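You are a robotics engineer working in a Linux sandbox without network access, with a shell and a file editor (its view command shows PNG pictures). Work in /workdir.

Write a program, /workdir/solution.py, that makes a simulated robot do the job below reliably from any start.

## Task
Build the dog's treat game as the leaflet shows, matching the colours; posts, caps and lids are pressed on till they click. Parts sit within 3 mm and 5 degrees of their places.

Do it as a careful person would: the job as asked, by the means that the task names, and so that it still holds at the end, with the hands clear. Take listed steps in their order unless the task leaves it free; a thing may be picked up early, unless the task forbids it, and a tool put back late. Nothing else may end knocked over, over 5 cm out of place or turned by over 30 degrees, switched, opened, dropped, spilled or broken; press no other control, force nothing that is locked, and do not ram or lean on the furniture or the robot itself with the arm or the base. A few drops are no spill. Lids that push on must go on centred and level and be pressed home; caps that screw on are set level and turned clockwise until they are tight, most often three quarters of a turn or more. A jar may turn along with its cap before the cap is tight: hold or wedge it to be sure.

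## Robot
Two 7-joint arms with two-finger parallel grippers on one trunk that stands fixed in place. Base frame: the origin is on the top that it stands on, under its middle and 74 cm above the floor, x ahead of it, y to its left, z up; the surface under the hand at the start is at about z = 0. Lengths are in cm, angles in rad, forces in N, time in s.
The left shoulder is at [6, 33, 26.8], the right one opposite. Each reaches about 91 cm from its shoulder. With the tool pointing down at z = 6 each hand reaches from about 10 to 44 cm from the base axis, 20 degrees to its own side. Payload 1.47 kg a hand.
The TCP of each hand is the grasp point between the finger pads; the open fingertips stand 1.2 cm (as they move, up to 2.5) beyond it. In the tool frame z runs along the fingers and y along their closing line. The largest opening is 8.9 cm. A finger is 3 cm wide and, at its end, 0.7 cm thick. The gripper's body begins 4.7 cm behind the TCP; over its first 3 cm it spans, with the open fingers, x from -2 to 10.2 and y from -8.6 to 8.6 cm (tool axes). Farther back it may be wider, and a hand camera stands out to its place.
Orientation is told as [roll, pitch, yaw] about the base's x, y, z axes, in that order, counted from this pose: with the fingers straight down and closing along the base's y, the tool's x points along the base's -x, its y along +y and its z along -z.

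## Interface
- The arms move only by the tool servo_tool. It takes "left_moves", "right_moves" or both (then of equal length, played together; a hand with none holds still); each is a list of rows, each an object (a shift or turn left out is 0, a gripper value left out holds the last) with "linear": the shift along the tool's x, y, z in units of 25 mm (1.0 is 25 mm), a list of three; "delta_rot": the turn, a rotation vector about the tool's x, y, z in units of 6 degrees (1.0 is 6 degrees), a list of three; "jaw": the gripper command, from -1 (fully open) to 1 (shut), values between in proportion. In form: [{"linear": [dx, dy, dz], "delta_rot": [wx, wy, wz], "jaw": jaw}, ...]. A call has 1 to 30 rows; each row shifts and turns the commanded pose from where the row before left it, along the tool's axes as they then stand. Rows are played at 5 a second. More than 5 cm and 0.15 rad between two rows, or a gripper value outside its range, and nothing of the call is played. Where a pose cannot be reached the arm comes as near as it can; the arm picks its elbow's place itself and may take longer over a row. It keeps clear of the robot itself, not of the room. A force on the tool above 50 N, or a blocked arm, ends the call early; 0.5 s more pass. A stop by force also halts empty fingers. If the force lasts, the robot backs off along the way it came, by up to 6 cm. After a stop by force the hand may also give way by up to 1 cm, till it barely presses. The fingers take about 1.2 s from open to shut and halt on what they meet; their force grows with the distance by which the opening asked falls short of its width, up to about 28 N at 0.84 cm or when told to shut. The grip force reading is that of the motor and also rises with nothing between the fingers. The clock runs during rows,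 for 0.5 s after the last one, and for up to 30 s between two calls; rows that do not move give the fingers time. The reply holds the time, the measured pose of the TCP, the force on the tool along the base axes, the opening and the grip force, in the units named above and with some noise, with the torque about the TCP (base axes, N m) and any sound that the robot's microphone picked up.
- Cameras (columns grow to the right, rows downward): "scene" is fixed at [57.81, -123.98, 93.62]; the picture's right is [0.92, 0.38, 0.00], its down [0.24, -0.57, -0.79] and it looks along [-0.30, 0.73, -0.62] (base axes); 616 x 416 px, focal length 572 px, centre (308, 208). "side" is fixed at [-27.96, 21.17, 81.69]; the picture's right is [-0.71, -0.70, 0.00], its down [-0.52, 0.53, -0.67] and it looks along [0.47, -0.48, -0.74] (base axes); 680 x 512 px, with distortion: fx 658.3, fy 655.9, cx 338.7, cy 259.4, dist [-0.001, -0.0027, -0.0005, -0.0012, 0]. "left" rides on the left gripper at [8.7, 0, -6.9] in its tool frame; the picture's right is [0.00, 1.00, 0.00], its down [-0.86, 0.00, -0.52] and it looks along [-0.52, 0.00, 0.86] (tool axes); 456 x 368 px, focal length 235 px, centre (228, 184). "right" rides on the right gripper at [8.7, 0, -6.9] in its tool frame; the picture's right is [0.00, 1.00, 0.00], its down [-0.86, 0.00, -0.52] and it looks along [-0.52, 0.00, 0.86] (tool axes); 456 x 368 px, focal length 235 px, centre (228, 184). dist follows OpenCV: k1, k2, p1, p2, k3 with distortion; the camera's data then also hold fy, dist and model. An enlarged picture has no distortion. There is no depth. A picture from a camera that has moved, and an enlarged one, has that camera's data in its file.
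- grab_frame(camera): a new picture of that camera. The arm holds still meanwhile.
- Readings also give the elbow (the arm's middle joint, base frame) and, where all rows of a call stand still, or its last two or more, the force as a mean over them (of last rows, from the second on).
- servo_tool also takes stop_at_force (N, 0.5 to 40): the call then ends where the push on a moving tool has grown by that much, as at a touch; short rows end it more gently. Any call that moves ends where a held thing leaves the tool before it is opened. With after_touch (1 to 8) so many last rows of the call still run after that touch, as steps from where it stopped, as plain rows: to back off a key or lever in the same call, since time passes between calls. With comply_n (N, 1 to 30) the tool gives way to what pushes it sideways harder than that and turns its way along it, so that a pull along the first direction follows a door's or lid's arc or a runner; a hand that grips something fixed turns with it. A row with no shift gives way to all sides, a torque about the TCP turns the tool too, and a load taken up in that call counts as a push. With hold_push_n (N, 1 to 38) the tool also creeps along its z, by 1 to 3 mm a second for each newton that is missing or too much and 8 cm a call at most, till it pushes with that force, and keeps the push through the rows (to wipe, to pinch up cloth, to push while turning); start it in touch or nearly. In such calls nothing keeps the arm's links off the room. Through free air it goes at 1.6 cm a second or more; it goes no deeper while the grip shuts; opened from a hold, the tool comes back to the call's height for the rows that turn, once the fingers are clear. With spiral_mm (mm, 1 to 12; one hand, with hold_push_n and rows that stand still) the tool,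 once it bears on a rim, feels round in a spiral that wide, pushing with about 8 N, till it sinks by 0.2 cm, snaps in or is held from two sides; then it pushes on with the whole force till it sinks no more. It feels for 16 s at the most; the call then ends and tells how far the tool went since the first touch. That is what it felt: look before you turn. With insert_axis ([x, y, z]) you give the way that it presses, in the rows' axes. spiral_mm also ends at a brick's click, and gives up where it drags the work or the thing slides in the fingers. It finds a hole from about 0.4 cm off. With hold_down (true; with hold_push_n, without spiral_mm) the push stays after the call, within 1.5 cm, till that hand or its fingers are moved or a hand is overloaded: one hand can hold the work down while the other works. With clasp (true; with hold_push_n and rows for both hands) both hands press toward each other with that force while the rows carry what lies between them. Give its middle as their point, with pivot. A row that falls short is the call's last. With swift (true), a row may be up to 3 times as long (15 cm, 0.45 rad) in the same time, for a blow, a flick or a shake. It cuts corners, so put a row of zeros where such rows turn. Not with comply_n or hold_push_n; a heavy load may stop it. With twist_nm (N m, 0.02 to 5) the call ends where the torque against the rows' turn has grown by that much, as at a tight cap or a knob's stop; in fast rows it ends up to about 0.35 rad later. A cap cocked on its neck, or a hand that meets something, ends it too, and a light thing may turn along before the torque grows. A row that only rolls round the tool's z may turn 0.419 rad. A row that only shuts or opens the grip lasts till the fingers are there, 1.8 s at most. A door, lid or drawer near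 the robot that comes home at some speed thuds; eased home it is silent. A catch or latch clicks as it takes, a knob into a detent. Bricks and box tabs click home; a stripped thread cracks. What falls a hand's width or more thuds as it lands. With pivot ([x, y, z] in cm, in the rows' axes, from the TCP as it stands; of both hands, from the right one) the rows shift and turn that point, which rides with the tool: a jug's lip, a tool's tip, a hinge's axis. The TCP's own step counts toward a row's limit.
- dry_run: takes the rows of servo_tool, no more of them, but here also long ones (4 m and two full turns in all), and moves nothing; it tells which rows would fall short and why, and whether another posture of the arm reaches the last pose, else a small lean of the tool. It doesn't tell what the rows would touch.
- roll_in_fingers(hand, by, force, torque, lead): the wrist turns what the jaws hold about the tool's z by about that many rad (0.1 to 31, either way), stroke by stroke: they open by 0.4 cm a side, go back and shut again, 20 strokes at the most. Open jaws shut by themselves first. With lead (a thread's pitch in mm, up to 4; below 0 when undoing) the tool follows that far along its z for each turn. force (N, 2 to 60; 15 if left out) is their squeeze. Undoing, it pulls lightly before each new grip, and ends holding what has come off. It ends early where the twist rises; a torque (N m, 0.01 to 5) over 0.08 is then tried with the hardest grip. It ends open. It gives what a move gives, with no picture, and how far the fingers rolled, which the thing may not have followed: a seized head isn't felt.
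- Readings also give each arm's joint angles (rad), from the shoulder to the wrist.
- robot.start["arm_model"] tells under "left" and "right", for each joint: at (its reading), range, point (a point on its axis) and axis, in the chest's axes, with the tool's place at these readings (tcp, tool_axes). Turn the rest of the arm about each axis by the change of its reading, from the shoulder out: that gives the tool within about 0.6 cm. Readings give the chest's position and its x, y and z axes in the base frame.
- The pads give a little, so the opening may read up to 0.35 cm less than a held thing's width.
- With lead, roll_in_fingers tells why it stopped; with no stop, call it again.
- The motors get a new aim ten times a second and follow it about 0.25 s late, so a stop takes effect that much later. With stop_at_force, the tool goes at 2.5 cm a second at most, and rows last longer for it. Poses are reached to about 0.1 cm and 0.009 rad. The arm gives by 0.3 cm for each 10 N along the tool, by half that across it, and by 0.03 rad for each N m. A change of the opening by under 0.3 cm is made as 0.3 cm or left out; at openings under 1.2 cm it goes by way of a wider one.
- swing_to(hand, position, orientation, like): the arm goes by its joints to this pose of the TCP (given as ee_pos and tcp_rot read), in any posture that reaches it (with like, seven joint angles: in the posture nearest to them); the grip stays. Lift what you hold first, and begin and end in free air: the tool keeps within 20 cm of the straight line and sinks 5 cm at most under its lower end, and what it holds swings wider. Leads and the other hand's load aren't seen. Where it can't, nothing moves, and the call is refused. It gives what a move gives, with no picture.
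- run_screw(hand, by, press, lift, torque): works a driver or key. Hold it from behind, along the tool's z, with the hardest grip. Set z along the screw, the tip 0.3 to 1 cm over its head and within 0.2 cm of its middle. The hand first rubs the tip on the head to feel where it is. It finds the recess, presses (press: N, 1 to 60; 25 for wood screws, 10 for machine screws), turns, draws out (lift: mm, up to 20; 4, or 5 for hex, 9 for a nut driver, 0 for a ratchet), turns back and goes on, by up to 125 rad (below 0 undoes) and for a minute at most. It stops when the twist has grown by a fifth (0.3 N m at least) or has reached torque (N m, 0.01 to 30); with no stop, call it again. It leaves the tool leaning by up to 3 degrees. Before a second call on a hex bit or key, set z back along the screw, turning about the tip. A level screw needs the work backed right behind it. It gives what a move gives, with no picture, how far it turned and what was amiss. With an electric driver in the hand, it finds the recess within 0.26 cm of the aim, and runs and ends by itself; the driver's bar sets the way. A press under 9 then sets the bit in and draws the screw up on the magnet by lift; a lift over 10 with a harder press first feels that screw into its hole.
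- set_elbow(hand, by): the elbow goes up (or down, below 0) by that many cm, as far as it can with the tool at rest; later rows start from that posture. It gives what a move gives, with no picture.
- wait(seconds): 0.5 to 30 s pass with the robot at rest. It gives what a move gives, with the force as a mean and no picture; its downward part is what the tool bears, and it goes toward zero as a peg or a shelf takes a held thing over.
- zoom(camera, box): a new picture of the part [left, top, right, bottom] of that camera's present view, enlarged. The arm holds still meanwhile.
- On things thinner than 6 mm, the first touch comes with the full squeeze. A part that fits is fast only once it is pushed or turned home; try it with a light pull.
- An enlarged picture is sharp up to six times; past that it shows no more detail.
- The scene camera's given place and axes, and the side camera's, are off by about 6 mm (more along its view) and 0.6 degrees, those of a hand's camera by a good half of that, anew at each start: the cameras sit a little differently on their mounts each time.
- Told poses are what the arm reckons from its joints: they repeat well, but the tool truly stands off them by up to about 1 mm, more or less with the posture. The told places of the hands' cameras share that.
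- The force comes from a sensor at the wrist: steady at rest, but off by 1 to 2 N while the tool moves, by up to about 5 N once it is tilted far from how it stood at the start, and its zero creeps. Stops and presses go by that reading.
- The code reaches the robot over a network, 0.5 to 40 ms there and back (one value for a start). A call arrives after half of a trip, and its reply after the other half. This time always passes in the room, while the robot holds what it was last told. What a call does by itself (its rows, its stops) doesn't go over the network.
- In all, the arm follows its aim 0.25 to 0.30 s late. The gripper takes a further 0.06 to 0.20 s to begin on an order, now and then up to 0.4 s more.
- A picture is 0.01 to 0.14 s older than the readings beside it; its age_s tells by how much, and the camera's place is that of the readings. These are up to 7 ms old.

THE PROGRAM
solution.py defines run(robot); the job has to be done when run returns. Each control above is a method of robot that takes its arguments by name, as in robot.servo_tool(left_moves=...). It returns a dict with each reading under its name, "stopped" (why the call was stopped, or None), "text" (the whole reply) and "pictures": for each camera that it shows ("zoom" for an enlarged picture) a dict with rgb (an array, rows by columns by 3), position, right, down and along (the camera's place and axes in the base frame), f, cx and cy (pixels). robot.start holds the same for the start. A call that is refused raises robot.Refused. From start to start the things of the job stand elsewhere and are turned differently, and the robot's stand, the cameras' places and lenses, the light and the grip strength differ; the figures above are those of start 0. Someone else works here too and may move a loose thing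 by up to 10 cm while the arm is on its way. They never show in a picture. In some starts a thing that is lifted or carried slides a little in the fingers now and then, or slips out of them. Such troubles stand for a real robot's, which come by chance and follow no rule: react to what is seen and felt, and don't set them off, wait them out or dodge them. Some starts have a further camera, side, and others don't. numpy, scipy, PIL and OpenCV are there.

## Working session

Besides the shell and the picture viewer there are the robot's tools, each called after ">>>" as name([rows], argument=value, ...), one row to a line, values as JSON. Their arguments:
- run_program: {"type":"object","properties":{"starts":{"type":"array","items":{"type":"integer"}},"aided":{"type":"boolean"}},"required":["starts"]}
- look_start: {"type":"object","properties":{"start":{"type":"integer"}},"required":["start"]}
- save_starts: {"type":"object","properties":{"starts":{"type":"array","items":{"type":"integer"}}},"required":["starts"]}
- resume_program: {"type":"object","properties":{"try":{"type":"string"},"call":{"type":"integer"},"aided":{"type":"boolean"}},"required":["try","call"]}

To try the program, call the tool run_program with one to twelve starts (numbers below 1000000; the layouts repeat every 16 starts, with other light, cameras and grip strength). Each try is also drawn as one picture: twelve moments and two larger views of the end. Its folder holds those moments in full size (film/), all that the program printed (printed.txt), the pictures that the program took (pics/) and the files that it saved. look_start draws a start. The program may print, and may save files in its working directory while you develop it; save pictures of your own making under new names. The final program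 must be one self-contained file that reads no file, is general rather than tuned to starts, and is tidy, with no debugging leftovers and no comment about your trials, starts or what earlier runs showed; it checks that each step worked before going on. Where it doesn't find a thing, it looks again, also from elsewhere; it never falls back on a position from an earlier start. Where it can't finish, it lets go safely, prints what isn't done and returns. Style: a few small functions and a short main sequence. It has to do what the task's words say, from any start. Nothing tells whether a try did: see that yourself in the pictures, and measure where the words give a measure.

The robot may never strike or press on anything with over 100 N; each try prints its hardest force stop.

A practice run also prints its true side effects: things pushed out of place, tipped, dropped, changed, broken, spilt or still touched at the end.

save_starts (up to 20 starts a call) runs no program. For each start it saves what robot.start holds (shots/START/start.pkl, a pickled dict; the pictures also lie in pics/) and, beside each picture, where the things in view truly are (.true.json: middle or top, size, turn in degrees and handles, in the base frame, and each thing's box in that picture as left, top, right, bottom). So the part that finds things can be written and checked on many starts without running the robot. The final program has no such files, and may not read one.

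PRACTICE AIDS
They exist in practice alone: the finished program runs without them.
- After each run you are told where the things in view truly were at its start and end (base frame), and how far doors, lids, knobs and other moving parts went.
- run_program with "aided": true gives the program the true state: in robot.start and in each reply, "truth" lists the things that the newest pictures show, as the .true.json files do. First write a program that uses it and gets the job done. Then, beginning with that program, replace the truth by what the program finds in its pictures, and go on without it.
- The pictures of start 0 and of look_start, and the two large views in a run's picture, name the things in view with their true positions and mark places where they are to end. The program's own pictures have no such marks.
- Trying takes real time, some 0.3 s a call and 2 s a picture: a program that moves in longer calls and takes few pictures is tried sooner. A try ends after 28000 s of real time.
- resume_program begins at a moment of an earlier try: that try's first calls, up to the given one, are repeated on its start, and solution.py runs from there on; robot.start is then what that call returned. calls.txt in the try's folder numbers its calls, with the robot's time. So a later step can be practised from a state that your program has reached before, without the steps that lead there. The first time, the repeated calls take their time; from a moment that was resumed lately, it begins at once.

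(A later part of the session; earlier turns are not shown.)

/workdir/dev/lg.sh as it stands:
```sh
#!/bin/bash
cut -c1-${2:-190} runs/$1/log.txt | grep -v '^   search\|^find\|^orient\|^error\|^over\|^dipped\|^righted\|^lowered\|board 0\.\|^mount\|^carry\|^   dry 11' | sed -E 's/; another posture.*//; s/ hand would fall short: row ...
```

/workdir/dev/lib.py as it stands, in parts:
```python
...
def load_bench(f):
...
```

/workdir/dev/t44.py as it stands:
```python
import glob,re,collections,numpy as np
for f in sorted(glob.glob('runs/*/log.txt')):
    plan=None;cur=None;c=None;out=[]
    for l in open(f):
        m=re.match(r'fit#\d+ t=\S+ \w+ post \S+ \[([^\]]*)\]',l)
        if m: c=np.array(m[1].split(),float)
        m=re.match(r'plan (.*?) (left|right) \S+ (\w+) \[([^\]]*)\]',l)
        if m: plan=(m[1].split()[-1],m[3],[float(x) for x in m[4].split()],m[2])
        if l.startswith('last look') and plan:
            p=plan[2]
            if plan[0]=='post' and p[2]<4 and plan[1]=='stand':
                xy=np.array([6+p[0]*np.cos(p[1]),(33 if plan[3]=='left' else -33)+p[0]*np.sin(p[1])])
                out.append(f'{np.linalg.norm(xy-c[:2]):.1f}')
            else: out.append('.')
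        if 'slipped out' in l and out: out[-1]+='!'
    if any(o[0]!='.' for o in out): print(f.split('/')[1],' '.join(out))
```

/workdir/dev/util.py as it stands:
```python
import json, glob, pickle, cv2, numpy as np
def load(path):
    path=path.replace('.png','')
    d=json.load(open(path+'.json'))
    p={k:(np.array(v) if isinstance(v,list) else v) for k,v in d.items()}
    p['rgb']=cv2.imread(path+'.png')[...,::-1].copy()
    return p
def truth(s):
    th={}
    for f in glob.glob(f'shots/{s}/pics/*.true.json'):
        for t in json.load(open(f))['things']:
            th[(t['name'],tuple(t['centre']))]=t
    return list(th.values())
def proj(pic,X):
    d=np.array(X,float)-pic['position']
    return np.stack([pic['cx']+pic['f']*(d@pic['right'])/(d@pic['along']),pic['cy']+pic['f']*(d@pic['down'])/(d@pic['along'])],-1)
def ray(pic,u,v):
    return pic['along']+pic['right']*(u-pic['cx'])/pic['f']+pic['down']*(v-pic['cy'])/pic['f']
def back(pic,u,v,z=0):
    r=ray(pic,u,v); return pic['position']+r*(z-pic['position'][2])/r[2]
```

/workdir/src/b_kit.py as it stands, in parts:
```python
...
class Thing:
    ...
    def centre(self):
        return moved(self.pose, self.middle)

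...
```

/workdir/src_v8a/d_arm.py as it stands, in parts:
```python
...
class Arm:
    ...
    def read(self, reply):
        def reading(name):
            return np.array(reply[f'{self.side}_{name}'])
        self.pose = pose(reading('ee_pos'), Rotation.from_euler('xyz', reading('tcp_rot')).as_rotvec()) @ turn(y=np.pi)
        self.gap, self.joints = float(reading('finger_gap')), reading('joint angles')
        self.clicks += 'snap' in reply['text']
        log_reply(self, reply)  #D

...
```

>>> run_program(starts=[0,1,2,5,6,9,10,12,13,14], aided=true)

```text
start 0: the program ran to its end; ended at 989 s after 630 calls; force stops 0; side effects: none; picture: runs/053_start0/film.png
truly, at the start (base frame, cm): treat game board middle [27.2, -27.0, 1.4], turned -91.0 degrees; green cup middle [33.1, -47.0, 2.3], turned 82.0 degrees; green cup middle [32.3, -54.8, 2.3], turned 71.0 degrees; green cup middle [23.0, -58.8, 2.3], turned 129.0 degrees; treat tube middle [22.1, -48.7, 5.0], turned -74.0 degrees; treat tube middle [8.7, -62.0, 5.0], turned -79.0 degrees; red post middle [11.9, 0.7, 6.0], turned -62.0 degrees; red post cap middle [26.6, 15.2, 1.0], turned -108.0 degrees; yellow post middle [22.6, 8.8, 6.0], turned -110.0 degrees; yellow post cap middle [21.0, 0.0, 1.0], turned -88.0 degrees; blue post middle [15.1, -4.7, 6.0], turned -101.0 degrees; blue post cap middle [40.0, -9.6, 1.0], turned -117.0 degrees; orange lid middle [30.3, -7.6, 0.8], turned 99.0 degrees; orange lid middle [45.2, -0.3, 0.8], turned 118.0 degrees; leaflet middle [61.7, -22.0, 13.3], turned -88.0 degrees
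truly, at the end (base frame, cm): treat game board middle [27.4, -26.9, 1.4], turned -91.0 degrees; green cup middle [33.1, -47.0, 2.3], turned 82.0 degrees; green cup middle [32.3, -54.8, 2.3], turned 71.0 degrees; green cup middle [23.0, -58.8, 2.3], turned 129.0 degrees; treat tube middle [22.1, -48.7, 5.0], turned -74.0 degrees; treat tube middle [8.7, -62.0, 5.0], turned -79.0 degrees; red post middle [31.5, -17.4, 6.9], turned -91.0 degrees; red post cap middle [27.3, 16.2, 1.0], turned -122.0 degrees; yellow post middle [31.4, -27.0, 6.9], turned -91.0 degrees; yellow post cap middle [21.0, 0.0, 1.0], turned -88.0 degrees; blue post middle [31.2, -36.6, 6.9], turned -91.0 degrees; blue post cap middle [40.0, -9.6, 1.0], turned -117.0 degrees; orange lid middle [30.3, -7.6, 0.8], turned 99.0 degrees; orange lid middle [45.2, -0.3, 0.8], turned 118.0 degrees; leaflet middle [61.7, -22.0, 13.3], turned -88.0 degrees
red post: test drop
red post: it slipped out of the fingers
yellow post: test drop
blue post: test drop
blue post: it slipped out of the fingers
blue post: it slipped out of the fingers
blue post: it slipped out of the fingers
blue post: it slipped out of the fingers
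posts done: True

start 1: the program ran to its end; ended at 644 s after 404 calls; force stops 0; side effects: none; picture: runs/053_start1/film.png
truly, at the start (base frame, cm): treat game board middle [30.5, -23.7, 1.4], turned -73.0 degrees; green cup middle [28.2, -47.1, 2.3], turned 91.0 degrees; green cup middle [41.0, -48.0, 2.3], turned 95.0 degrees; green cup middle [41.3, -65.7, 2.3], turned 118.0 degrees; treat tube middle [15.3, -50.3, 5.0], turned -53.0 degrees; treat tube middle [15.8, -61.8, 5.0], turned -63.0 degrees; red post middle [9.2, 11.3, 6.0], turned -66.0 degrees; red post cap middle [25.6, 14.7, 1.0], turned -115.0 degrees; yellow post middle [22.2, 8.5, 6.0], turned -125.0 degrees; yellow post cap middle [29.5, 4.0, 1.0], turned -86.0 degrees; blue post middle [22.5, 2.6, 6.0], turned -61.0 degrees; blue post cap middle [28.0, -3.0, 1.0], turned -90.0 degrees; orange lid middle [43.2, -1.9, 0.8], turned 94.0 degrees; orange lid middle [32.9, 12.1, 0.8], turned 86.0 degrees
truly, at the end (base frame, cm): treat game board middle [30.5, -23.7, 1.4], turned -73.0 degrees; green cup middle [28.2, -47.1, 2.3], turned 91.0 degrees; green cup middle [41.0, -48.0, 2.3], turned 95.0 degrees; green cup middle [41.3, -65.7, 2.3], turned 118.0 degrees; treat tube middle [15.3, -50.3, 5.0], turned -53.0 degrees; treat tube middle [15.8, -61.8, 5.0], turned -63.0 degrees; red post middle [31.4, -13.3, 6.9], turned 107.0 degrees; red post cap middle [25.6, 14.7, 1.0], turned -115.0 degrees; yellow post middle [34.3, -22.5, 6.9], turned -73.0 degrees; yellow post cap middle [29.5, 4.0, 1.0], turned -86.0 degrees; blue post middle [37.1, -31.6, 6.9], turned 107.0 degrees; blue post cap middle [30.5, -4.4, 1.0], turned -132.0 degrees; orange lid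 middle [43.2, -1.9, 0.8], turned 94.0 degrees; orange lid middle [32.9, 12.1, 0.8], turned 86.0 degrees; leaflet middle [56.5, -38.9, 13.3], turned -91.0 degrees
red post: test drop
yellow post: test drop
blue post: test drop
posts done: True

start 2: the program ran to its end; ended at 793 s after 511 calls; force stops 0; side effects: yellow post was dropped, not set down; blue post was dropped, not set down; red post was dropped, not set down; picture: runs/053_start2/film.png
truly, at the start (base frame, cm): treat game board middle [27.7, -22.5, 1.4], turned -83.0 degrees; green cup middle [22.9, -48.0, 2.3], turned 89.0 degrees; green cup middle [40.2, -56.3, 2.3], turned 123.0 degrees; green cup middle [34.4, -65.0, 2.3], turned 92.0 degrees; treat tube middle [14.2, -46.1, 5.0], turned -98.0 degrees; treat tube middle [17.2, -61.5, 5.0], turned -114.0 degrees; red post middle [8.6, 5.0, 6.0], turned -65.0 degrees; red post cap middle [26.1, 14.6, 1.0], turned -114.0 degrees; yellow post middle [12.9, -5.1, 6.0], turned -69.0 degrees; yellow post cap middle [25.6, 7.9, 1.0], turned -66.0 degrees; blue post middle [9.9, -11.3, 6.0], turned -129.0 degrees; blue post cap middle [18.9, -0.9, 1.0], turned -62.0 degrees; orange lid middle [30.9, -1.8, 0.8], turned 94.0 degrees; orange lid middle [35.7, 13.8, 0.8], turned 70.0 degrees; leaflet middle [56.6, -22.7, 13.3], turned -97.0 degrees
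truly, at the end (base frame, cm): treat game board middle [27.8, -22.4, 1.4], turned -83.0 degrees; green cup middle [22.9, -48.0, 2.3], turned 89.0 degrees; green cup middle [40.2, -56.3, 2.3], turned 123.0 degrees; green cup middle [34.4, -65.0, 2.3], turned 92.0 degrees; treat tube middle [14.2, -46.1, 5.0], turned -98.0 degrees; treat tube middle [17.2, -61.5, 5.0], turned -114.0 degrees; red post middle [30.5, -12.3, 6.9], turned -83.0 degrees; red post cap middle [26.1, 14.6, 1.0], turned -114.0 degrees; yellow post middle [31.7, -21.8, 6.9], turned 97.0 degrees; yellow post cap middle [25.6, 7.9, 1.0], turned -66.0 degrees; blue post middle [33.0, -31.4, 6.9], turned 97.0 degrees; blue post cap middle [18.9, -0.9, 1.0], turned -62.0 degrees; orange lid middle [30.9, -1.8, 0.8], turned 94.0 degrees; orange lid middle [35.7, 13.8, 0.8], turned 70.0 degrees; leaflet middle [56.6, -22.7, 13.3], turned -97.0 degrees
red post: test drop
yellow post: test drop
blue post: test drop
posts done: True

start 5: the program ran to its end; ended at 1017 s after 658 calls; force stops 0; side effects: yellow post was dropped, not set down; red post was dropped, not set down; blue post was dropped, not set down; picture: runs/053_start5/film.png
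truly, at the start (base frame, cm): treat game board middle [30.7, -23.3, 1.4], turned -89.0 degrees; green cup middle [39.6, -44.7, 2.3], turned 98.0 degrees; green cup middle [34.6, -53.0, 2.3], turned 56.0 degrees; green cup middle [40.6, -65.6, 2.3], turned 67.0 degrees; treat tube middle [17.8, -47.4, 5.0], turned -114.0 degrees; treat tube middle [19.7, -61.0, 5.0], turned -101.0 degrees; red post middle [12.6, 11.3, 6.0], turned -113.0 degrees; red post cap middle [20.8, 10.8, 1.0], turned -98.0 degrees; yellow post middle [12.6, -8.6, 6.0], turned -94.0 degrees; yellow post cap middle [27.0, 5.3, 1.0], turned -87.0 degrees; blue post middle [20.7, 0.9, 6.0], turned -84.0 degrees; blue post cap middle [26.1, -4.2, 1.0], turned -101.0 degrees; orange lid middle [33.3, -3.5, 0.8], turned 112.0 degrees; orange lid middle [29.7, 13.5, 0.8], turned 120.0 degrees; leaflet middle [59.9, -30.1, 13.3], turned -81.0 degrees
truly, at the end (base frame, cm): treat game board middle [30.8, -23.3, 1.4], turned -89.0 degrees; green cup middle [39.6, -44.7, 2.3], turned 98.0 degrees; green cup middle [34.6, -53.0, 2.3], turned 56.0 degrees; green cup middle [40.6, -65.6, 2.3], turned 67.0 degrees; treat tube middle [17.8, -47.4, 5.0], turned -114.0 degrees; treat tube middle [19.7, -61.0, 5.0], turned -101.0 degrees; red post middle [34.7, -13.7, 6.9], turned 91.0 degrees; red post cap middle [20.8, 10.8, 1.0], turned -98.0 degrees; yellow post middle [34.8, -23.3, 6.9], turned 91.0 degrees; yellow post cap middle [23.5, 4.5, 1.0], turned -91.0 degrees; blue post middle [34.9, -32.9, 6.9], turned 91.0 degrees; blue post cap middle [26.1, -4.2, 1.0], turned -101.0 degrees; orange lid middle [41.9, -1.2, 0.8], turned 155.0 degrees; orange lid middle [28.3, 13.6, 0.8], turned 126.0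 degrees; leaflet middle [59.9, -30.1, 13.3], turned -81.0 degrees
red post: test drop
red post: it is not where it was
red post: it is not where it was
yellow post: test drop
yellow post: it is not where it was
yellow post: it was not made out
blue post: test drop
blue post: it slipped out of the fingers
blue post: it slipped out of the fingers
posts done: True

start 6: the program ran to its end; ended at 1106 s after 682 calls; force stops 0; side effects: none; picture: runs/053_start6/film.png
truly, at the start (base frame, cm): treat game board middle [31.4, -28.8, 1.4], turned -93.0 degrees; green cup middle [28.0, -52.5, 2.3], turned 51.0 degrees; green cup middle [38.0, -55.5, 2.3], turned 65.0 degrees; green cup middle [34.7, -64.8, 2.3], turned 90.0 degrees; treat tube middle [10.1, -46.7, 5.0], turned -74.0 degrees; treat tube middle [15.4, -63.3, 5.0], turned -104.0 degrees; red post middle [8.2, -4.6, 6.0], turned -102.0 degrees; red post cap middle [28.2, 8.6, 1.0], turned -97.0 degrees; yellow post middle [18.5, 1.6, 6.0], turned -87.0 degrees; yellow post cap middle [21.9, -8.3, 1.0], turned -88.0 degrees; blue post middle [16.0, -18.3, 6.0], turned -78.0 degrees; blue post cap middle [29.6, -4.7, 1.0], turned -83.0 degrees; orange lid middle [44.2, -7.0, 0.8], turned 59.0 degrees; orange lid middle [28.3, 2.3, 0.8], turned 89.0 degrees; leaflet middle [60.3, -33.4, 13.3], turned -89.0 degrees
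truly, at the end (base frame, cm): treat game board middle [31.5, -28.8, 1.4], turned -94.0 degrees; green cup middle [20.1, -54.2, 2.3], turned 34.0 degrees; green cup middle [44.6, -62.4, 2.3], turned 66.0 degrees; green cup middle [34.7, -64.8, 2.3], turned 90.0 degrees; treat tube middle [10.1, -46.7, 5.0], turned -74.0 degrees; treat tube middle [15.4, -63.3, 5.0], turned -104.0 degrees; red post middle [36.1, -19.4, 6.9], turned 86.0 degrees; red post cap middle [28.2, 8.6, 1.0], turned -97.0 degrees; yellow post middle [35.5, -29.0, 6.9], turned -94.0 degrees; yellow post cap middle [21.9, -8.3, 1.0], turned -88.0 degrees; blue post middle [34.9, -38.6, 6.9], turned -94.0 degrees; blue post cap middle [29.6, -4.7, 1.0], turned -83.0 degrees; orange lid middle [44.1, -7.1, 0.8], turned 59.0 degrees; orange lid middle [28.3, 2.3, 0.8], turned 89.0 degrees; leaflet middle [60.3, -33.4, 13.3], turned -89.0 degrees
red post: test drop
red post: it slipped out of the fingers
yellow post: test drop
yellow post: it slipped out of the fingers
yellow post: it slipped out of the fingers
blue post: test drop
posts done: True

start 9: the program ran to its end; ended at 889 s after 557 calls; force stops 0; side effects: none; picture: runs/053_start9/film.png
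truly, at the start (base frame, cm): treat game board middle [30.5, -23.7, 1.4], turned -65.0 degrees; green cup middle [35.3, -45.9, 2.3], turned 59.0 degrees; green cup middle [42.7, -54.3, 2.3], turned 80.0 degrees; green cup middle [40.4, -64.8, 2.3], turned 73.0 degrees; treat tube middle [20.0, -48.1, 5.0], turned -56.0 degrees; treat tube middle [21.4, -62.2, 5.0], turned -77.0 degrees; red post middle [9.9, 0.2, 6.0], turned -96.0 degrees; red post cap middle [19.6, 15.5, 1.0], turned -74.0 degrees; yellow post middle [11.4, 5.5, 6.0], turned -101.0 degrees; yellow post cap middle [22.1, 9.0, 1.0], turned -86.0 degrees; blue post middle [11.4, -11.7, 6.0], turned -68.0 degrees; blue post cap middle [15.6, -2.6, 1.0], turned -88.0 degrees; orange lid middle [37.4, -0.4, 0.8], turned 92.0 degrees; orange lid middle [46.2, 1.2, 0.8], turned 77.0 degrees; leaflet middle [62.1, -24.0, 13.3], turned -90.0 degrees
truly, at the end (base frame, cm): treat game board middle [30.4, -23.7, 1.4], turned -65.0 degrees; green cup middle [35.3, -45.9, 2.3], turned 59.0 degrees; green cup middle [42.7, -54.3, 2.3], turned 80.0 degrees; green cup middle [40.4, -64.8, 2.3], turned 73.0 degrees; treat tube middle [20.0, -48.1, 5.0], turned -56.0 degrees; treat tube middle [21.4, -62.2, 5.0], turned -77.0 degrees; red post middle [30.1, -13.3, 6.9], turned -65.0 degrees; red post cap middle [19.6, 15.5, 1.0], turned -74.0 degrees; yellow post middle [34.1, -22.0, 6.9], turned -65.0 degrees; yellow post cap middle [22.1, 9.0, 1.0], turned -86.0 degrees; blue post middle [38.1, -30.7, 6.9], turned -65.0 degrees; blue post cap middle [20.8, 2.7, 1.0], turned -3.0 degrees; orange lid middle [37.4, -0.4, 0.8], turned 92.0 degrees; orange lid middle [46.2, 1.2, 0.8], turned 77.0 degrees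; leaflet middle [62.1, -24.0, 13.3], turned -90.0 degrees
red post: test drop
red post: it is not where it was
yellow post: test drop
blue post: it is not where it was
blue post: test drop
posts done: True

start 10: the program ran to its end; ended at 771 s after 491 calls; force stops 0; side effects: none; picture: runs/053_start10/film.png
truly, at the start (base frame, cm): treat game board middle [23.7, -23.0, 1.4], turned -81.0 degrees; green cup middle [29.2, -43.3, 2.3], turned 101.0 degrees; green cup middle [35.5, -56.5, 2.3], turned 71.0 degrees; green cup middle [30.6, -66.9, 2.3], turned 81.0 degrees; treat tube middle [18.5, -46.7, 5.0], turned -70.0 degrees; treat tube middle [21.7, -64.3, 5.0], turned -118.0 degrees; red post middle [17.4, 15.8, 6.0], turned -114.0 degrees; red post cap middle [15.8, 6.2, 1.0], turned -51.0 degrees; yellow post middle [8.7, 2.8, 6.0], turned -57.0 degrees; yellow post cap middle [24.3, 4.5, 1.0], turned -85.0 degrees; blue post middle [12.5, -3.2, 6.0], turned -115.0 degrees; blue post cap middle [20.0, -1.6, 1.0], turned -84.0 degrees; orange lid middle [43.5, -0.8, 0.8], turned 98.0 degrees; orange lid middle [26.5, 14.3, 0.8], turned 107.0 degrees; leaflet middle [62.0, -23.5, 13.3], turned -98.0 degrees
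truly, at the end (base frame, cm): treat game board middle [23.7, -23.1, 1.4], turned -80.0 degrees; green cup middle [29.2, -43.3, 2.3], turned 101.0 degrees; green cup middle [35.5, -56.5, 2.3], turned 71.0 degrees; green cup middle [30.6, -66.9, 2.3], turned 81.0 degrees; treat tube middle [18.5, -46.7, 5.0], turned -70.0 degrees; treat tube middle [21.7, -64.3, 5.0], turned -118.0 degrees; red post middle [26.1, -12.9, 6.9], turned 100.0 degrees; red post cap middle [15.3, 12.7, 1.0], turned -34.0 degrees; yellow post middle [27.7, -22.4, 6.9], turned 100.0 degrees; yellow post cap middle [25.6, 4.1, 1.0], turned -101.0 degrees; blue post middle [29.3, -31.9, 6.9], turned -80.0 degrees; blue post cap middle [20.0, -1.6, 1.0], turned -84.0 degrees; orange lid middle [43.5, -0.8, 0.8], turned 98.0 degrees; orange lid middle [26.5, 14.3, 0.8], turned 107.0 degrees; leaflet middle [62.0, -23.5, 13.3], turned -98.0 degrees
red post: test drop
yellow post: test drop
yellow post: it slipped out of the fingers
blue post: test drop
posts done: True

start 12: the program ran to its end; ended at 565 s after 346 calls; force stops 0; side effects: none; picture: runs/053_start12/film.png
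truly, at the start (base frame, cm): treat game board middle [24.1, -23.1, 1.4], turned -79.0 degrees; green cup middle [30.7, -44.8, 2.3], turned 97.0 degrees; green cup middle [31.8, -56.4, 2.3], turned 90.0 degrees; green cup middle [42.1, -64.8, 2.3], turned 105.0 degrees; treat tube middle [21.9, -48.2, 5.0], turned -98.0 degrees; treat tube middle [13.6, -63.8, 5.0], turned -114.0 degrees; red post middle [10.1, 0.3, 6.0], turned -111.0 degrees; red post cap middle [24.1, 13.1, 1.0], turned -93.0 degrees; yellow post middle [17.0, 8.7, 6.0], turned -114.0 degrees; yellow post cap middle [29.3, 3.2, 1.0], turned -63.0 degrees; blue post middle [17.6, -0.8, 6.0], turned -77.0 degrees; blue post cap middle [39.2, -9.8, 1.0], turned -109.0 degrees; orange lid middle [47.8, -3.0, 0.8], turned 78.0 degrees; orange lid middle [37.2, 14.5, 0.8], turned 83.0 degrees; leaflet middle [56.4, -37.3, 13.3], turned -107.0 degrees
truly, at the end (base frame, cm): treat game board middle [24.1, -23.1, 1.4], turned -79.0 degrees; green cup middle [30.7, -44.8, 2.3], turned 97.0 degrees; green cup middle [31.8, -56.4, 2.3], turned 90.0 degrees; green cup middle [42.1, -64.8, 2.3], turned 105.0 degrees; treat tube middle [21.9, -48.2, 5.0], turned -98.0 degrees; treat tube middle [13.6, -63.8, 5.0], turned -114.0 degrees; red post middle [14.0, -0.9, 6.0], turned -141.0 degrees; red post cap middle [24.1, 13.1, 1.0], turned -93.0 degrees; yellow post middle [17.0, 8.7, 6.0], turned -114.0 degrees; yellow post cap middle [29.3, 3.2, 1.0], turned -63.0 degrees; blue post middle [17.6, -0.8, 6.0], turned -76.0 degrees; blue post cap middle [39.2, -9.8, 1.0], turned -109.0 degrees; orange lid middle [47.8, -3.0, 0.8], turned 78.0 degrees; orange lid middle [37.2, 14.5, 0.8], turned 83.0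 degrees
red post: test drop
red post: stopped in row 4 (right hand): the force on the tool changed by as much as was asked; the commanded pose now lies on the row's line, as far along as the tool got
red post: stopped in row 5 (right hand): the force on the tool changed by as much as was asked; the commanded pose now lies on the row's line, as far along as the tool got
red post: stopped in row 4 (left hand): the force on the tool changed by as much as was asked; the commanded pose now lies on the row's line, as far along as the tool got
red post: stopped in row 5 (left hand): the force on the tool changed by as much as was asked; the commanded pose now lies on the row's line, as far along as the tool got
red post: stopped in row 5 (left hand): the force on the tool changed by as much as was asked; the commanded pose now lies on the row's line, as far along as the tool got
red post: stopped in row 5 (left hand): the force on the tool changed by as much as was asked; the commanded pose now lies on the row's line, as far along as the tool got
red post: stopped in row 5 (right hand): the force on the tool changed by as much as was asked; the commanded pose now lies on the row's line, as far along as the tool got
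posts done: False

start 13: the program ran to its end; ended at 885 s after 558 calls; force stops 0; side effects: none; picture: runs/053_start13/film.png
truly, at the start (base frame, cm): treat game board middle [25.8, -22.1, 1.4], turned -92.0 degrees; green cup middle [36.2, -43.4, 2.3], turned 86.0 degrees; green cup middle [31.0, -56.7, 2.3], turned 86.0 degrees; green cup middle [30.9, -68.7, 2.3], turned 93.0 degrees; treat tube middle [19.6, -45.2, 5.0], turned -87.0 degrees; treat tube middle [22.0, -57.2, 5.0], turned -82.0 degrees; red post middle [8.4, 6.3, 6.0], turned -56.0 degrees; red post cap middle [17.0, 7.8, 1.0], turned -98.0 degrees; yellow post middle [9.1, -7.3, 6.0], turned -124.0 degrees; yellow post cap middle [20.1, -3.2, 1.0], turned -94.0 degrees; blue post middle [8.5, -15.0, 6.0], turned -67.0 degrees; blue post cap middle [29.9, 1.0, 1.0], turned -88.0 degrees; orange lid middle [41.3, 2.3, 0.8], turned 72.0 degrees; orange lid middle [40.3, 10.6, 0.8], turned 64.0 degrees; leaflet middle [55.0, -24.6, 13.3], turned -81.0 degrees
truly, at the end (base frame, cm): treat game board middle [25.9, -22.0, 1.4], turned -91.0 degrees; green cup middle [36.2, -43.4, 2.3], turned 86.0 degrees; green cup middle [31.0, -56.7, 2.3], turned 86.0 degrees; green cup middle [30.9, -68.7, 2.3], turned 93.0 degrees; treat tube middle [19.6, -45.2, 5.0], turned -87.0 degrees; treat tube middle [22.0, -57.2, 5.0], turned -82.0 degrees; red post middle [30.1, -12.5, 6.9], turned 89.0 degrees; red post cap middle [17.0, 7.8, 1.0], turned -98.0 degrees; yellow post middle [29.9, -22.1, 6.9], turned 89.0 degrees; yellow post cap middle [20.1, -3.2, 1.0], turned -94.0 degrees; blue post middle [29.6, -31.7, 6.9], turned -91.0 degrees; blue post cap middle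 [29.9, 1.0, 1.0], turned -88.0 degrees; orange lid middle [41.3, 2.3, 0.8], turned 72.0 degrees; orange lid middle [40.3, 10.6, 0.8], turned 64.0 degrees; leaflet middle [55.0, -24.6, 13.3], turned -81.0 degrees
red post: test drop
yellow post: test drop
yellow post: it slipped out of the fingers
blue post: test drop
posts done: True

start 14: the program ran to its end; ended at 971 s after 585 calls; force stops 0; side effects: red post was dropped, not set down; blue post was dropped, not set down; yellow post was dropped, not set down; picture: runs/053_start14/film.png
truly, at the start (base frame, cm): treat game board middle [24.0, -26.5, 1.4], turned -92.0 degrees; green cup middle [38.2, -35.4, 2.3], turned 62.0 degrees; green cup middle [39.3, -44.3, 2.3], turned 94.0 degrees; green cup middle [33.6, -66.3, 2.3], turned 117.0 degrees; treat tube middle [16.7, -48.6, 5.0], turned -58.0 degrees; treat tube middle [14.0, -62.6, 5.0], turned -85.0 degrees; red post middle [12.4, 9.9, 6.0], turned -83.0 degrees; red post cap middle [21.5, 11.0, 1.0], turned -113.0 degrees; yellow post middle [9.3, -6.2, 6.0], turned -61.0 degrees; yellow post cap middle [41.3, -6.8, 1.0], turned -77.0 degrees; blue post middle [15.0, -7.2, 6.0], turned -61.0 degrees; blue post cap middle [22.6, -6.9, 1.0], turned -103.0 degrees; orange lid middle [37.5, 2.9, 0.8], turned 98.0 degrees; orange lid middle [46.2, 9.8, 0.8], turned 105.0 degrees; leaflet middle [59.2, -32.8, 13.3], turned -83.0 degrees
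truly, at the end (base frame, cm): treat game board middle [24.0, -26.5, 1.4], turned -91.0 degrees; green cup middle [38.2, -35.4, 2.3], turned 62.0 degrees; green cup middle [39.3, -44.3, 2.3], turned 94.0 degrees; green cup middle [33.6, -66.3, 2.3], turned 117.0 degrees; treat tube middle [16.7, -48.6, 5.0], turned -58.0 degrees; treat tube middle [14.0, -62.6, 5.0], turned -85.0 degrees; red post middle [28.2, -17.0, 6.9], turned 89.0 degrees; red post cap middle [21.5, 11.0, 1.0], turned -113.0 degrees; yellow post middle [28.0, -26.6, 6.9], turned 89.0 degrees; yellow post cap middle [41.3, -6.8, 1.0], turned -77.0 degrees; blue post middle [27.8, -36.2, 6.9], turned 89.0 degrees; blue post cap middle [22.6, -6.9, 1.0], turned -103.0 degrees; orange lid middle [37.5, 2.9, 0.8], turned 98.0 degrees; orange lid middle [46.2, 9.8, 0.8], turned 105.0 degrees; leaflet middle [59.2, -32.8, 13.3], turned -83.0 degrees
red post: test drop
yellow post: test drop
blue post: it slipped out of the fingers
blue post: test drop
blue post: stopped in row 2 (right hand): the force on the tool changed by as much as was asked; the commanded pose now lies on the row's line, as far along as the tool got
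blue post: stopped in row 2 (right hand): the force on the tool changed by as much as was asked; the commanded pose now lies on the row's line, as far along as the tool got
posts done: True
```

```bash
cd /workdir && python3 dev/t44.py | grep 053; dev/lg.sh 053_start12 | head -40; for s in 0 5 6 10 13; do grep -B2 "left the tool" runs/053_start$s/moves.txt | cut -c1-75 | sed "s/^/$s /"; done | grep -v -- '--$'
```

```text
053_start0 . .! . . 0.4 0.5 . . 4.2 5.2! 0.3! 5.5 .! 5.6 .! 4.5 5.4 .
053_start1 . 4.2 5.6 . . . . . .
053_start10 . 0.5 . . . .! 0.7 0.4 . . 4.4 5.7 .
053_start13 . 4.0 5.3 . . 4.4! 0.6 0.6 . . 5.5 .
053_start14 . 3.9 5.5 . . 4.2 5.2 . .! . 0.9 0.7 0.4 .
053_start2 . 4.2 5.4 . . 5.5 . . . 3.5 5.3 .
053_start5 . 0.8 0.2 5.5 5.4 . . . . . 0.6 4.4! 5.3! 0.6 .
053_start6 . 3.9 5.4! 5.6 . . 4.2 5.4 .! 4.1 5.3 .! 0.5 . . 0.3 . . . .
053_start9 . 0.6 4.4 5.5 . . 4.2 5.6 . 0.3 0.8 5.6 .
===== red post
plan red post right 4.68 build [33.48 1.45 11.42 1.32 0. 0. ] [28.51 0.78 12.34 -0.59 -0. -0. ]
fit#3 t=96.4 red post 0.89 [10.17 0.24 5.99] 68.71
plan red post right -5.80 build [33.5 1.45 11.43 1.32 -0. -0. ] [28.51 0.78 12.34 -0.59 -0. -0. ]
last look 0.83 0.05
 ! t=110.7 ['heard: thud']
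DROP red post 7 [13.61 -1.16 28.6 ]
TROUBLE 1 t=113.2 red post test drop
fit#5 t=141.6 red post 0.94 [14.06 -0.93 5.97] 39.13 [14.07 -0.95 -0.03][-0.15 -0.04 39.13]
 truth red post [ 0.06 -0.03 -0.03] 0 0
===== red post
plan red post right 47.78 build [33.07 1.32 11.43 -0.64 -0. 0. ] [28.47 0.78 12.3 0.98 -0.01 -0. ]
fit#6 t=154.8 red post 0.95 [14. -0.9 5.99] 38.49
plan red post right 37.48 build [33.08 1.33 11.43 -0.65 -0. 0. ] [28.47 0.78 12.3 0.98 -0.01 -0. ]
last look 0.94 0.07
TROUBLE 2 t=162.4 red post stopped in row 4 (right hand): the force on the tool changed by as much as was asked; the commanded pose now lies on the row's line, as far along as the tool got
fit#8 t=193.6 red post 0.95 [14.07 -0.94 5.96] 39.19 [14.07 -0.95 -0.04][-0.11 -0. 39.19]
 truth red post [ 0.07 -0.04 -0.04] 0 0
===== red post
plan red post right 49.04 build [33.06 1.32 11.43 2.5 -0. 0. ] [28.44 0.78 12.32 0.98 -0.01 -0. ]
fit#9 t=209.2 red post 0.97 [14.03 -0.91 5.99] 38.75
plan red post right 37.92 build [33.08 1.33 11.43 2.49 0. -0. ] [28.44 0.78 12.32 0.98 -0.01 -0. ]
last look 0.98 0.04
TROUBLE 3 t=217.4 red post stopped in row 5 (right hand): the force on the tool changed by as much as was asked; the commanded pose now lies on the row's line, as far along as the tool got
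fit#11 t=253.4 red post 0.94 [14.05 -0.93 5.94] 39.23 [14.06 -0.94 -0.06][-0.09 -0.06 39.23]
 truth red post [ 0.05 -0.03 -0.06] 0 0
===== red post
plan red post left 50.98 build [34.88 -1.34 11.43 -1.12 0. -0. ] [50.19 -1.16 12.31 -0.22 0.01 -0.01]
fit#13 t=311.0 red post 0.97 [13.99 -0.86 5.99] 38.58
plan red post left 36.78 build [34.79 -1.34 11.43 -1.13 -0. 0. ] [50.14 -1.16 12.34 -0.22 0. -0. ]
last look 0.97 0.04
TROUBLE 4 t=319.2 red post stopped in row 4 (left hand): the force on the tool changed by as much as was asked; the commanded pose now lies on the row's line, as far along as the tool got
fit#15 t=347.8 red post 0.94 [14.05 -0.78 5.99] 37.87 [14.06 -0.77 -0.01][ 0.05 -0.04 37.87]
 truth red post [ 0.05 0.12 -0.01] 0 0
===== red post
plan red post left 48.22 build [34.72 -1.34 11.43 2. -0. 0. ] [50.13 -1.15 12.3 -0.23 -0. 0. ]
fit#16 t=363.4 red post 0.96 [14.03 -0.82 5.99] 38.22
plan red post left 38.33 build [34.76 -1.34 11.43 2. -0. 0. ] [50.13 -1.15 12.3 -0.23 -0. 0. ]
last look 0.96 0.09
TROUBLE 5 t=371.4 red post stopped in row 5 (left hand): the force on the tool changed by as much as was asked; the commanded pose now lies on the row's line, as far along as the tool got
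0 t=162.4 right p=[11.9, 0.46, 11.56] F=[0.0, -0.3, 0.2] gap=2.99 q=[1.073, -
0 t=164.2 right p=[11.95, 0.4, 14.6] F=[0.0, -0.1, -0.9] gap=2.99 q=[1.066, -
0 t=165.8 right p=[12.02, 0.39, 28.78] F=[0.0, 0.0, 0.1] gap=0.0 q=[1.04, -0.
0 t=568.4 right p=[45.72, -62.33, 6.11] F=[-0.1, -0.1, -0.9] gap=2.99 q=[-0.0
0 t=569.5 right p=[45.73, -62.32, 6.11] F=[-0.3, -0.1, -0.9] gap=2.99 q=[-0.2
0 t=570.8 right p=[45.7, -62.38, 16.69] F=[-0.2, -0.3, -0.3] gap=0.0 q=[-0.19
0 t=627.5 right p=[42.09, -64.4, 6.11] F=[-0.3, 0.0, -0.9] gap=2.99 q=[-0.993
0 t=628.6 right p=[42.11, -64.41, 6.1] F=[-0.1, -0.3, -0.7] gap=2.99 q=[-0.86
0 t=630.3 right p=[42.08, -64.4, 24.13] F=[-0.3, -0.1, -0.7] gap=0.0 q=[-0.84
0 t=726.8 right p=[44.04, -64.74, 14.44] F=[0.0, 0.0, -0.9] gap=2.99 q=[-0.56
0 t=728.4 right p=[44.05, -64.73, 28.56] F=[-0.1, -0.2, -0.8] gap=2.99 q=[-0.
0 t=731.5 right p=[36.21, -41.71, 28.67] F=[-0.1, -0.2, 0.0] gap=0.0 q=[-0.4,
0 t=820.5 right p=[45.22, -61.5, 11.52] F=[0.0, -0.2, 0.1] gap=2.99 q=[-0.426
0 t=822.3 right p=[45.27, -61.52, 14.54] F=[-0.1, -0.1, -0.5] gap=2.99 q=[-0.
0 t=823.8 right p=[45.23, -61.51, 27.2] F=[-0.1, -0.2, 0.1] gap=0.0 q=[-0.412
5 t=817.2 left p=[33.04, 24.94, 5.72] F=[-0.1, 0.9, 0.3] gap=3.0 q=[0.464, -0
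5 t=819.3 left p=[33.05, 24.83, 27.78] F=[0.1, 0.4, 0.0] gap=3.0 q=[0.476, -0
5 t=822.6 left p=[39.86, 12.46, 27.84] F=[0.1, 0.7, 1.1] gap=0.0 q=[0.871, -0
5 t=874.9 left p=[39.46, 15.27, 6.18] F=[0.5, 1.0, 0.9] gap=3.0 q=[0.422, 0.0
5 t=876.9 left p=[39.46, 15.31, 28.91] F=[0.2, 0.9, 0.6] gap=3.0 q=[0.422, -0
5 t=880.2 left p=[40.62, 10.54, 29.1] F=[0.1, 0.8, 1.4] gap=0.0 q=[0.346, -0.
6 t=219.4 right p=[30.62, -75.91, 3.12] F=[-0.5, 0.5, 0.5] gap=2.99 q=[-0.632
6 t=221.1 right p=[30.65, -75.91, 6.19] F=[-0.3, 0.1, 0.1] gap=2.99 q=[-0.625
6 t=221.7 right p=[30.65, -75.98, 7.21] F=[-0.3, -0.2, 1.5] gap=0.0 q=[-0.623
6 t=554.6 left p=[47.67, 4.52, 11.65] F=[-0.2, 0.4, 0.9] gap=2.99 q=[0.915, 0
6 t=556.4 left p=[47.58, 4.58, 14.65] F=[0.0, 0.5, -0.1] gap=2.99 q=[0.918, 0
6 t=558.1 left p=[47.59, 4.49, 28.87] F=[0.2, 0.6, 0.6] gap=0.0 q=[0.902, -0.
6 t=704.5 right p=[31.16, -75.81, 14.46] F=[-0.2, -0.1, -0.5] gap=2.99 q=[-0.
6 t=706.1 right p=[31.14, -75.8, 28.63] F=[-0.2, 0.2, -0.9] gap=2.99 q=[-0.89
6 t=709.6 right p=[40.38, -39.21, 28.64] F=[-0.2, 0.2, 0.2] gap=0.0 q=[-0.607
10 t=392.1 left p=[41.11, 10.44, 14.42] F=[-0.2, -0.3, -0.8] gap=3.0 q=[1.211,
10 t=392.9 left p=[41.09, 10.46, 14.38] F=[0.0, 0.0, -0.7] gap=3.0 q=[1.211, -
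10 t=394.2 left p=[40.98, 10.46, 26.48] F=[-0.2, -0.1, 0.2] gap=0.0 q=[1.241, 
13 t=532.1 left p=[9.87, 11.53, 5.65] F=[-0.2, 0.2, -1.0] gap=3.0 q=[1.15, -0.
13 t=534.0 left p=[9.9, 11.53, 27.87] F=[-0.5, 0.0, -0.8] gap=3.0 q=[1.072, -0
13 t=538.5 left p=[27.65, 7.59, 27.85] F=[-0.6, 0.0, 0.1] gap=0.0 q=[0.328, -0
```

```bash
cd /workdir && dev/lg.sh 053_start14 170 | sed -n '/DROP blue/,$p' | head -36; echo; dev/lg.sh 053_start5 170 | grep -B4 -A3 "TROUBLE.*\(not where\|not made\)"
```

```text
DROP blue post 5 [18.99 -9.78 28.54]
TROUBLE 4 t=630.4 blue post test drop
fit#31 t=654.6 blue post 0.95 [14.32 0.17 1.68] 44.91 [18.56 -4.08 1.8 ][ 83.37 -35.58 -34.38]
 truth blue post [ 0.02 -0.03 0.18] 90 91
===== blue post
plan blue post right 31.56 stand [33.78 1.3 2.89 1.05 0.13 -0.07] [36. -1.22 2.89 1.3 0.14 -0.04]
fit#32 t=667.4 blue post 0.99 [14.34 0.22 1.49] 44.47
plan blue post right 21.44 stand [33.83 1.3 2.89 1.04 0.13 -0.08] [36. -1.22 2.89 1.3 0.14 -0.04]
last look 1.00 0.03
TROUBLE 5 t=694.2 blue post stopped in row 2 (right hand): the force on the tool changed by as much as was asked; the commanded pose now lies on the row's line, as far al
set down [-0.03 -0.04 0.35] [ 0.58 -0.02 0.72 2.76 0.4 0.35 -1.42]
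fit#34 t=747.2 blue post 0.96 [14.27 0.17 1.69] 44.72 [18.49 -4.09 1.83][ 83.2 -35.44 -34.19]
 truth blue post [ 0.07 -0.03 0.19] 90 91
===== blue post
plan blue post right 32.34 stand [33.76 1.31 2.89 -2.1 0.13 -0.08] [36. -1.22 2.89 -1.84 0.14 -0.04]
fit#35 t=761.8 blue post 0.98 [14.28 0.26 1.49] 44.29
plan blue post right 22.35 stand [33.84 1.31 2.89 -2.1 0.13 -0.08] [36. -1.22 2.89 -1.84 0.14 -0.04]
last look 0.99 0.02
TROUBLE 6 t=789.3 blue post stopped in row 2 (right hand): the force on the tool changed by as much as was asked; the commanded pose now lies on the row's line, as far al
set down [0.04 0.01 0.29] [ 0.65 -0.01 0.64 2.76 0.39 0.36 1.73]
fit#37 t=840.5 blue post 0.95 [14.33 0.18 1.71] 44.67 [18.55 -4.08 1.83][ 83.43 -35.42 -34.18]
 truth blue post [ 0.03 -0.02 0.21] 90 91
===== blue post
plan blue post left 35.55 stand [33.49 -1.33 3.11 -2.6 0.27 -0.45] [36. -0.6 6.42 -1.3 -1.01 -0.28]
fit#38 t=867.0 blue post 0.94 [14.28 0.12 1.49] 44.28
plan blue post left 23.78 stand [33.53 -1.33 3.11 -2.61 0.26 -0.45] [36. -0.6 6.42 -1.3 -1.01 -0.28]
last look 0.80 0.12
set down [-0.11 0.01 -0.08] [ 2.11 -0.57 -2.05 2.54 0.73 0.81 -2.48]
plan blue post right 3.02 build [52.89 0.99 11.43 0.26 0. 0. ] [21.89 -0.14 12.41 0.12 -0. -0. ]
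fit#39 t=921.2 blue post 0.97 [35.13 11.18 5.99] 160.69
plan blue post right -9.99 build [52.92 0.99 11.43 0.25 -0. -0. ] [21.89 -0.14 12.41 0.12 -0. -0. ]
last look 0.97 0.04
fit#40 t=941.5 blue post 0.80 [ 27.39 -36.05 20.82] 88.87 [-0.18 0.05 11.39][ 0.02 0.83 90.27] [-0.12 0. 11.45][ 0.13 0.14 89.49]
 ! t=966.4 stopped in row 16 (right hand): the force on the tool changed by as much as was asked; the commanded pose now ['heard: snap']
pressed 22 0.10 1
fit#44 t=968.7 blue post 0.88 [ 27.79 -36.17 6.86] 88.49

plan red post left 12.08 stand [49.37 -0.63 3.11 -1.28 0.5 0.15] [49. -0.6 6.42 -0. -0. -1.05]
fit#7 t=207.7 red post 0.89 [46.16 5.15 1.49] -158.72
plan red post left 2.07 stand [48.99 -0.61 3.11 -1.28 0.5 0.15] [49. -0.6 6.42 -0. -0. -1.05]
last look 0.89 0.61
TROUBLE 2 t=214.3 red post it is not where it was
fit#9 t=248.4 red post 0.78 [46.37 4.21 0.28] 168.61 [48.34 9.88 0.23][ 81.48 61.96 -85.91]
 truth red post [ 0.17 -0.39 -1.22] 90 90
===== red post
plan red post left 12.89 stand [51.43 -0.72 3.11 1.96 0.56 0.23] [49. -0.6 11.52 1.3 -0.94 0.26]
fit#10 t=261.0 red post 0.71 [46.67 4.85 1.49] 28.17
plan red post left 2.82 stand [51.22 -0.71 3.11 1.95 0.56 0.22] [49. -0.6 11.52 1.3 -0.94 0.26]
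last look 0.64 0.68
TROUBLE 3 t=268.0 red post it is not where it was
fit#12 t=303.3 red post 0.76 [46.34 4.24 0.25] -171.53 [48.31 9.91 0.17][ 81.94 59.96 -84.71]
 truth red post [ 0.14 -0.36 -1.25] 90 89
===== red post
--
plan yellow post left 19.83 stand [51.55 -1.33 3.59 -1.18 -0.44 -0.11] [42. -0.6 6.53 1.3 -0.93 0.26]
fit#25 t=507.0 yellow post 0.47 [ 19.43 -16.32 5.99] 37.03
plan yellow post left -5.13 build [50.92 -1.3 11.8 -1.2 -0.42 -0.16] [62.72 -1.09 12.67 -0.46 -0.2 -0.4 ]
last look 0.29 0.49
TROUBLE 5 t=513.5 yellow post it is not where it was
fit#27 t=543.0 yellow post 0.82 [ 17.84 -17.19 2.64] 127.41 [ 13.09 -20.72 1.65][ 47.23 85.33 104.94]
 truth yellow post [ 0.04 0.11 -0.36] 77 80
===== yellow post
--
fit#30 t=574.4 yellow post 0.36 [ 17.85 -17.24 2.56] 125.76
plan yellow post left 20.65 stand [51.64 -1.34 3.71 1.97 -0.31 -0.05] [49. -0.6 3.61 -0. -0. 0.3 ]
fit#31 t=583.4 yellow post 0.36 [ 17.84 -17.16 2.56] 125.02
plan yellow post left 20.59 stand [51.56 -1.34 3.7 1.96 -0.31 -0.04] [49. -0.6 3.61 -0. -0. 0.3 ]
TROUBLE 6 t=583.4 yellow post it was not made out
fit#33 t=615.2 yellow post 0.83 [ 17.78 -17.21 2.99] 127.57 [ 13.12 -20.69 1.52][ 43.54 80.92 107.06]
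 truth yellow post [-0.02 0.09 -0.01] 77 76
===== yellow post
```

```bash
cd /workdir && grep "find tube\|search tube" runs/053_start14/log.txt | head; grep "^t=6[89][0-9]\." runs/053_start14/moves.txt | cut -c1-200; python3 - <<'EOF'
exec(open('/workdir/dev/lib.py').read())
b,p,_=load_bench('runs/053_start14/trouble5.pkl')
for q in b.parts: print(q, None if q.pose is None else q.centre())
EOF
```

```text
   search tube 0.66
find tube 0.65 [ 14.01 -62.57   5.06]
   search tube 0.63
find tube 0.67 [ 16.56 -48.67   5.09]
   search tube 0.37
find tube 0.43 [ 13.76 -62.24   4.89]
   search tube 0.26
   search tube 0.56
find tube 0.55 [ -7.15 -59.92   2.24]
t=680.7 right p=[14.91, -0.38, 5.87] F=[-0.9, 0.5, -0.4] gap=3.0 q=[1.21, -0.119, 0.065, 2.765, 0.318, 0.447, -1.353] el=[6.29, -31.29, 56.51]  []
t=682.5 right p=[14.9, -0.38, 24.45] F=[-1.0, 0.1, -0.3] gap=3.0 q=[1.182, -0.517, 0.037, 2.491, 0.166, 1.112, -1.199] el=[2.11, -42.1, 54.9]  []
t=689.1 right p=[25.71, -62.47, 24.37] F=[-0.7, 0.4, -0.3] gap=3.0 q=[-0.079, -0.677, -0.831, 2.41, -0.375, 1.18, -0.967] el=[-9.91, -35.59, 51.79]  []
t=691.1 right p=[18.38, -66.74, 11.79] F=[-0.8, 0.4, -0.6] gap=3.0 q=[-0.11, -0.538, -1.206, 2.602, -0.508, 0.782, -0.979] el=[-7.9, -36.4, 52.9]  []
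t=692.6 right p=[18.43, -66.69, 11.78] F=[-0.8, 0.3, -0.2] gap=3.0 q=[-0.808, -0.237, -0.483, 2.628, 0.059, 0.695, -1.407] el=[2.61, -32.99, 56.41]  []
t=694.2 right p=[18.37, -66.74, 10.05] F=[-0.8, 0.3, -0.3] gap=3.0 q=[-0.787, -0.187, -0.504, 2.642, 0.098, 0.635, -1.445] el=[3.5, -34.1, 56.4] stopped in row 2 (right hand): the force on the tool ch
t=696.2 right p=[18.41, -66.69, 10.14] F=[-0.7, 0.1, -0.4] gap=3.0 q=[-0.789, -0.192, -0.503, 2.644, 0.093, 0.639, -1.438] el=[3.41, -34.01, 56.39]  []
t=697.0 right p=[18.41, -66.69, 10.14] F=[-0.8, 0.0, -0.3] gap=3.0 q=[-0.789, -0.192, -0.503, 2.644, 0.093, 0.639, -1.438] el=[3.41, -34.01, 56.39]  []
t=698.8 right p=[18.43, -66.71, 30.91] F=[-0.7, 0.5, -0.5] gap=3.0 q=[-0.815, -0.48, -0.398, 2.241, -0.038, 1.302, -1.248] el=[-1.8, -27.71, 54.99]  []
red post [ 28.12 -16.97   6.91]
yellow post [ 27.88 -26.57   6.94]
blue post [ 19.16 -66.67   8.71]
tube [ -7.15 -59.92   2.24]
tube [ 16.56 -48.67   5.09]
red cap [21.58 11.1   1.03]
yellow cap [41.67 -7.3   0.94]
blue cap [22.83 -6.99  0.85]
orange lid [37.55  2.9   0.91]
orange lid [46.16  9.69  0.84]
green cup [ 38.17 -35.43   2.32]
green cup [ 39.2  -44.27   2.29]
green cup [ 33.57 -66.29   2.33]
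```

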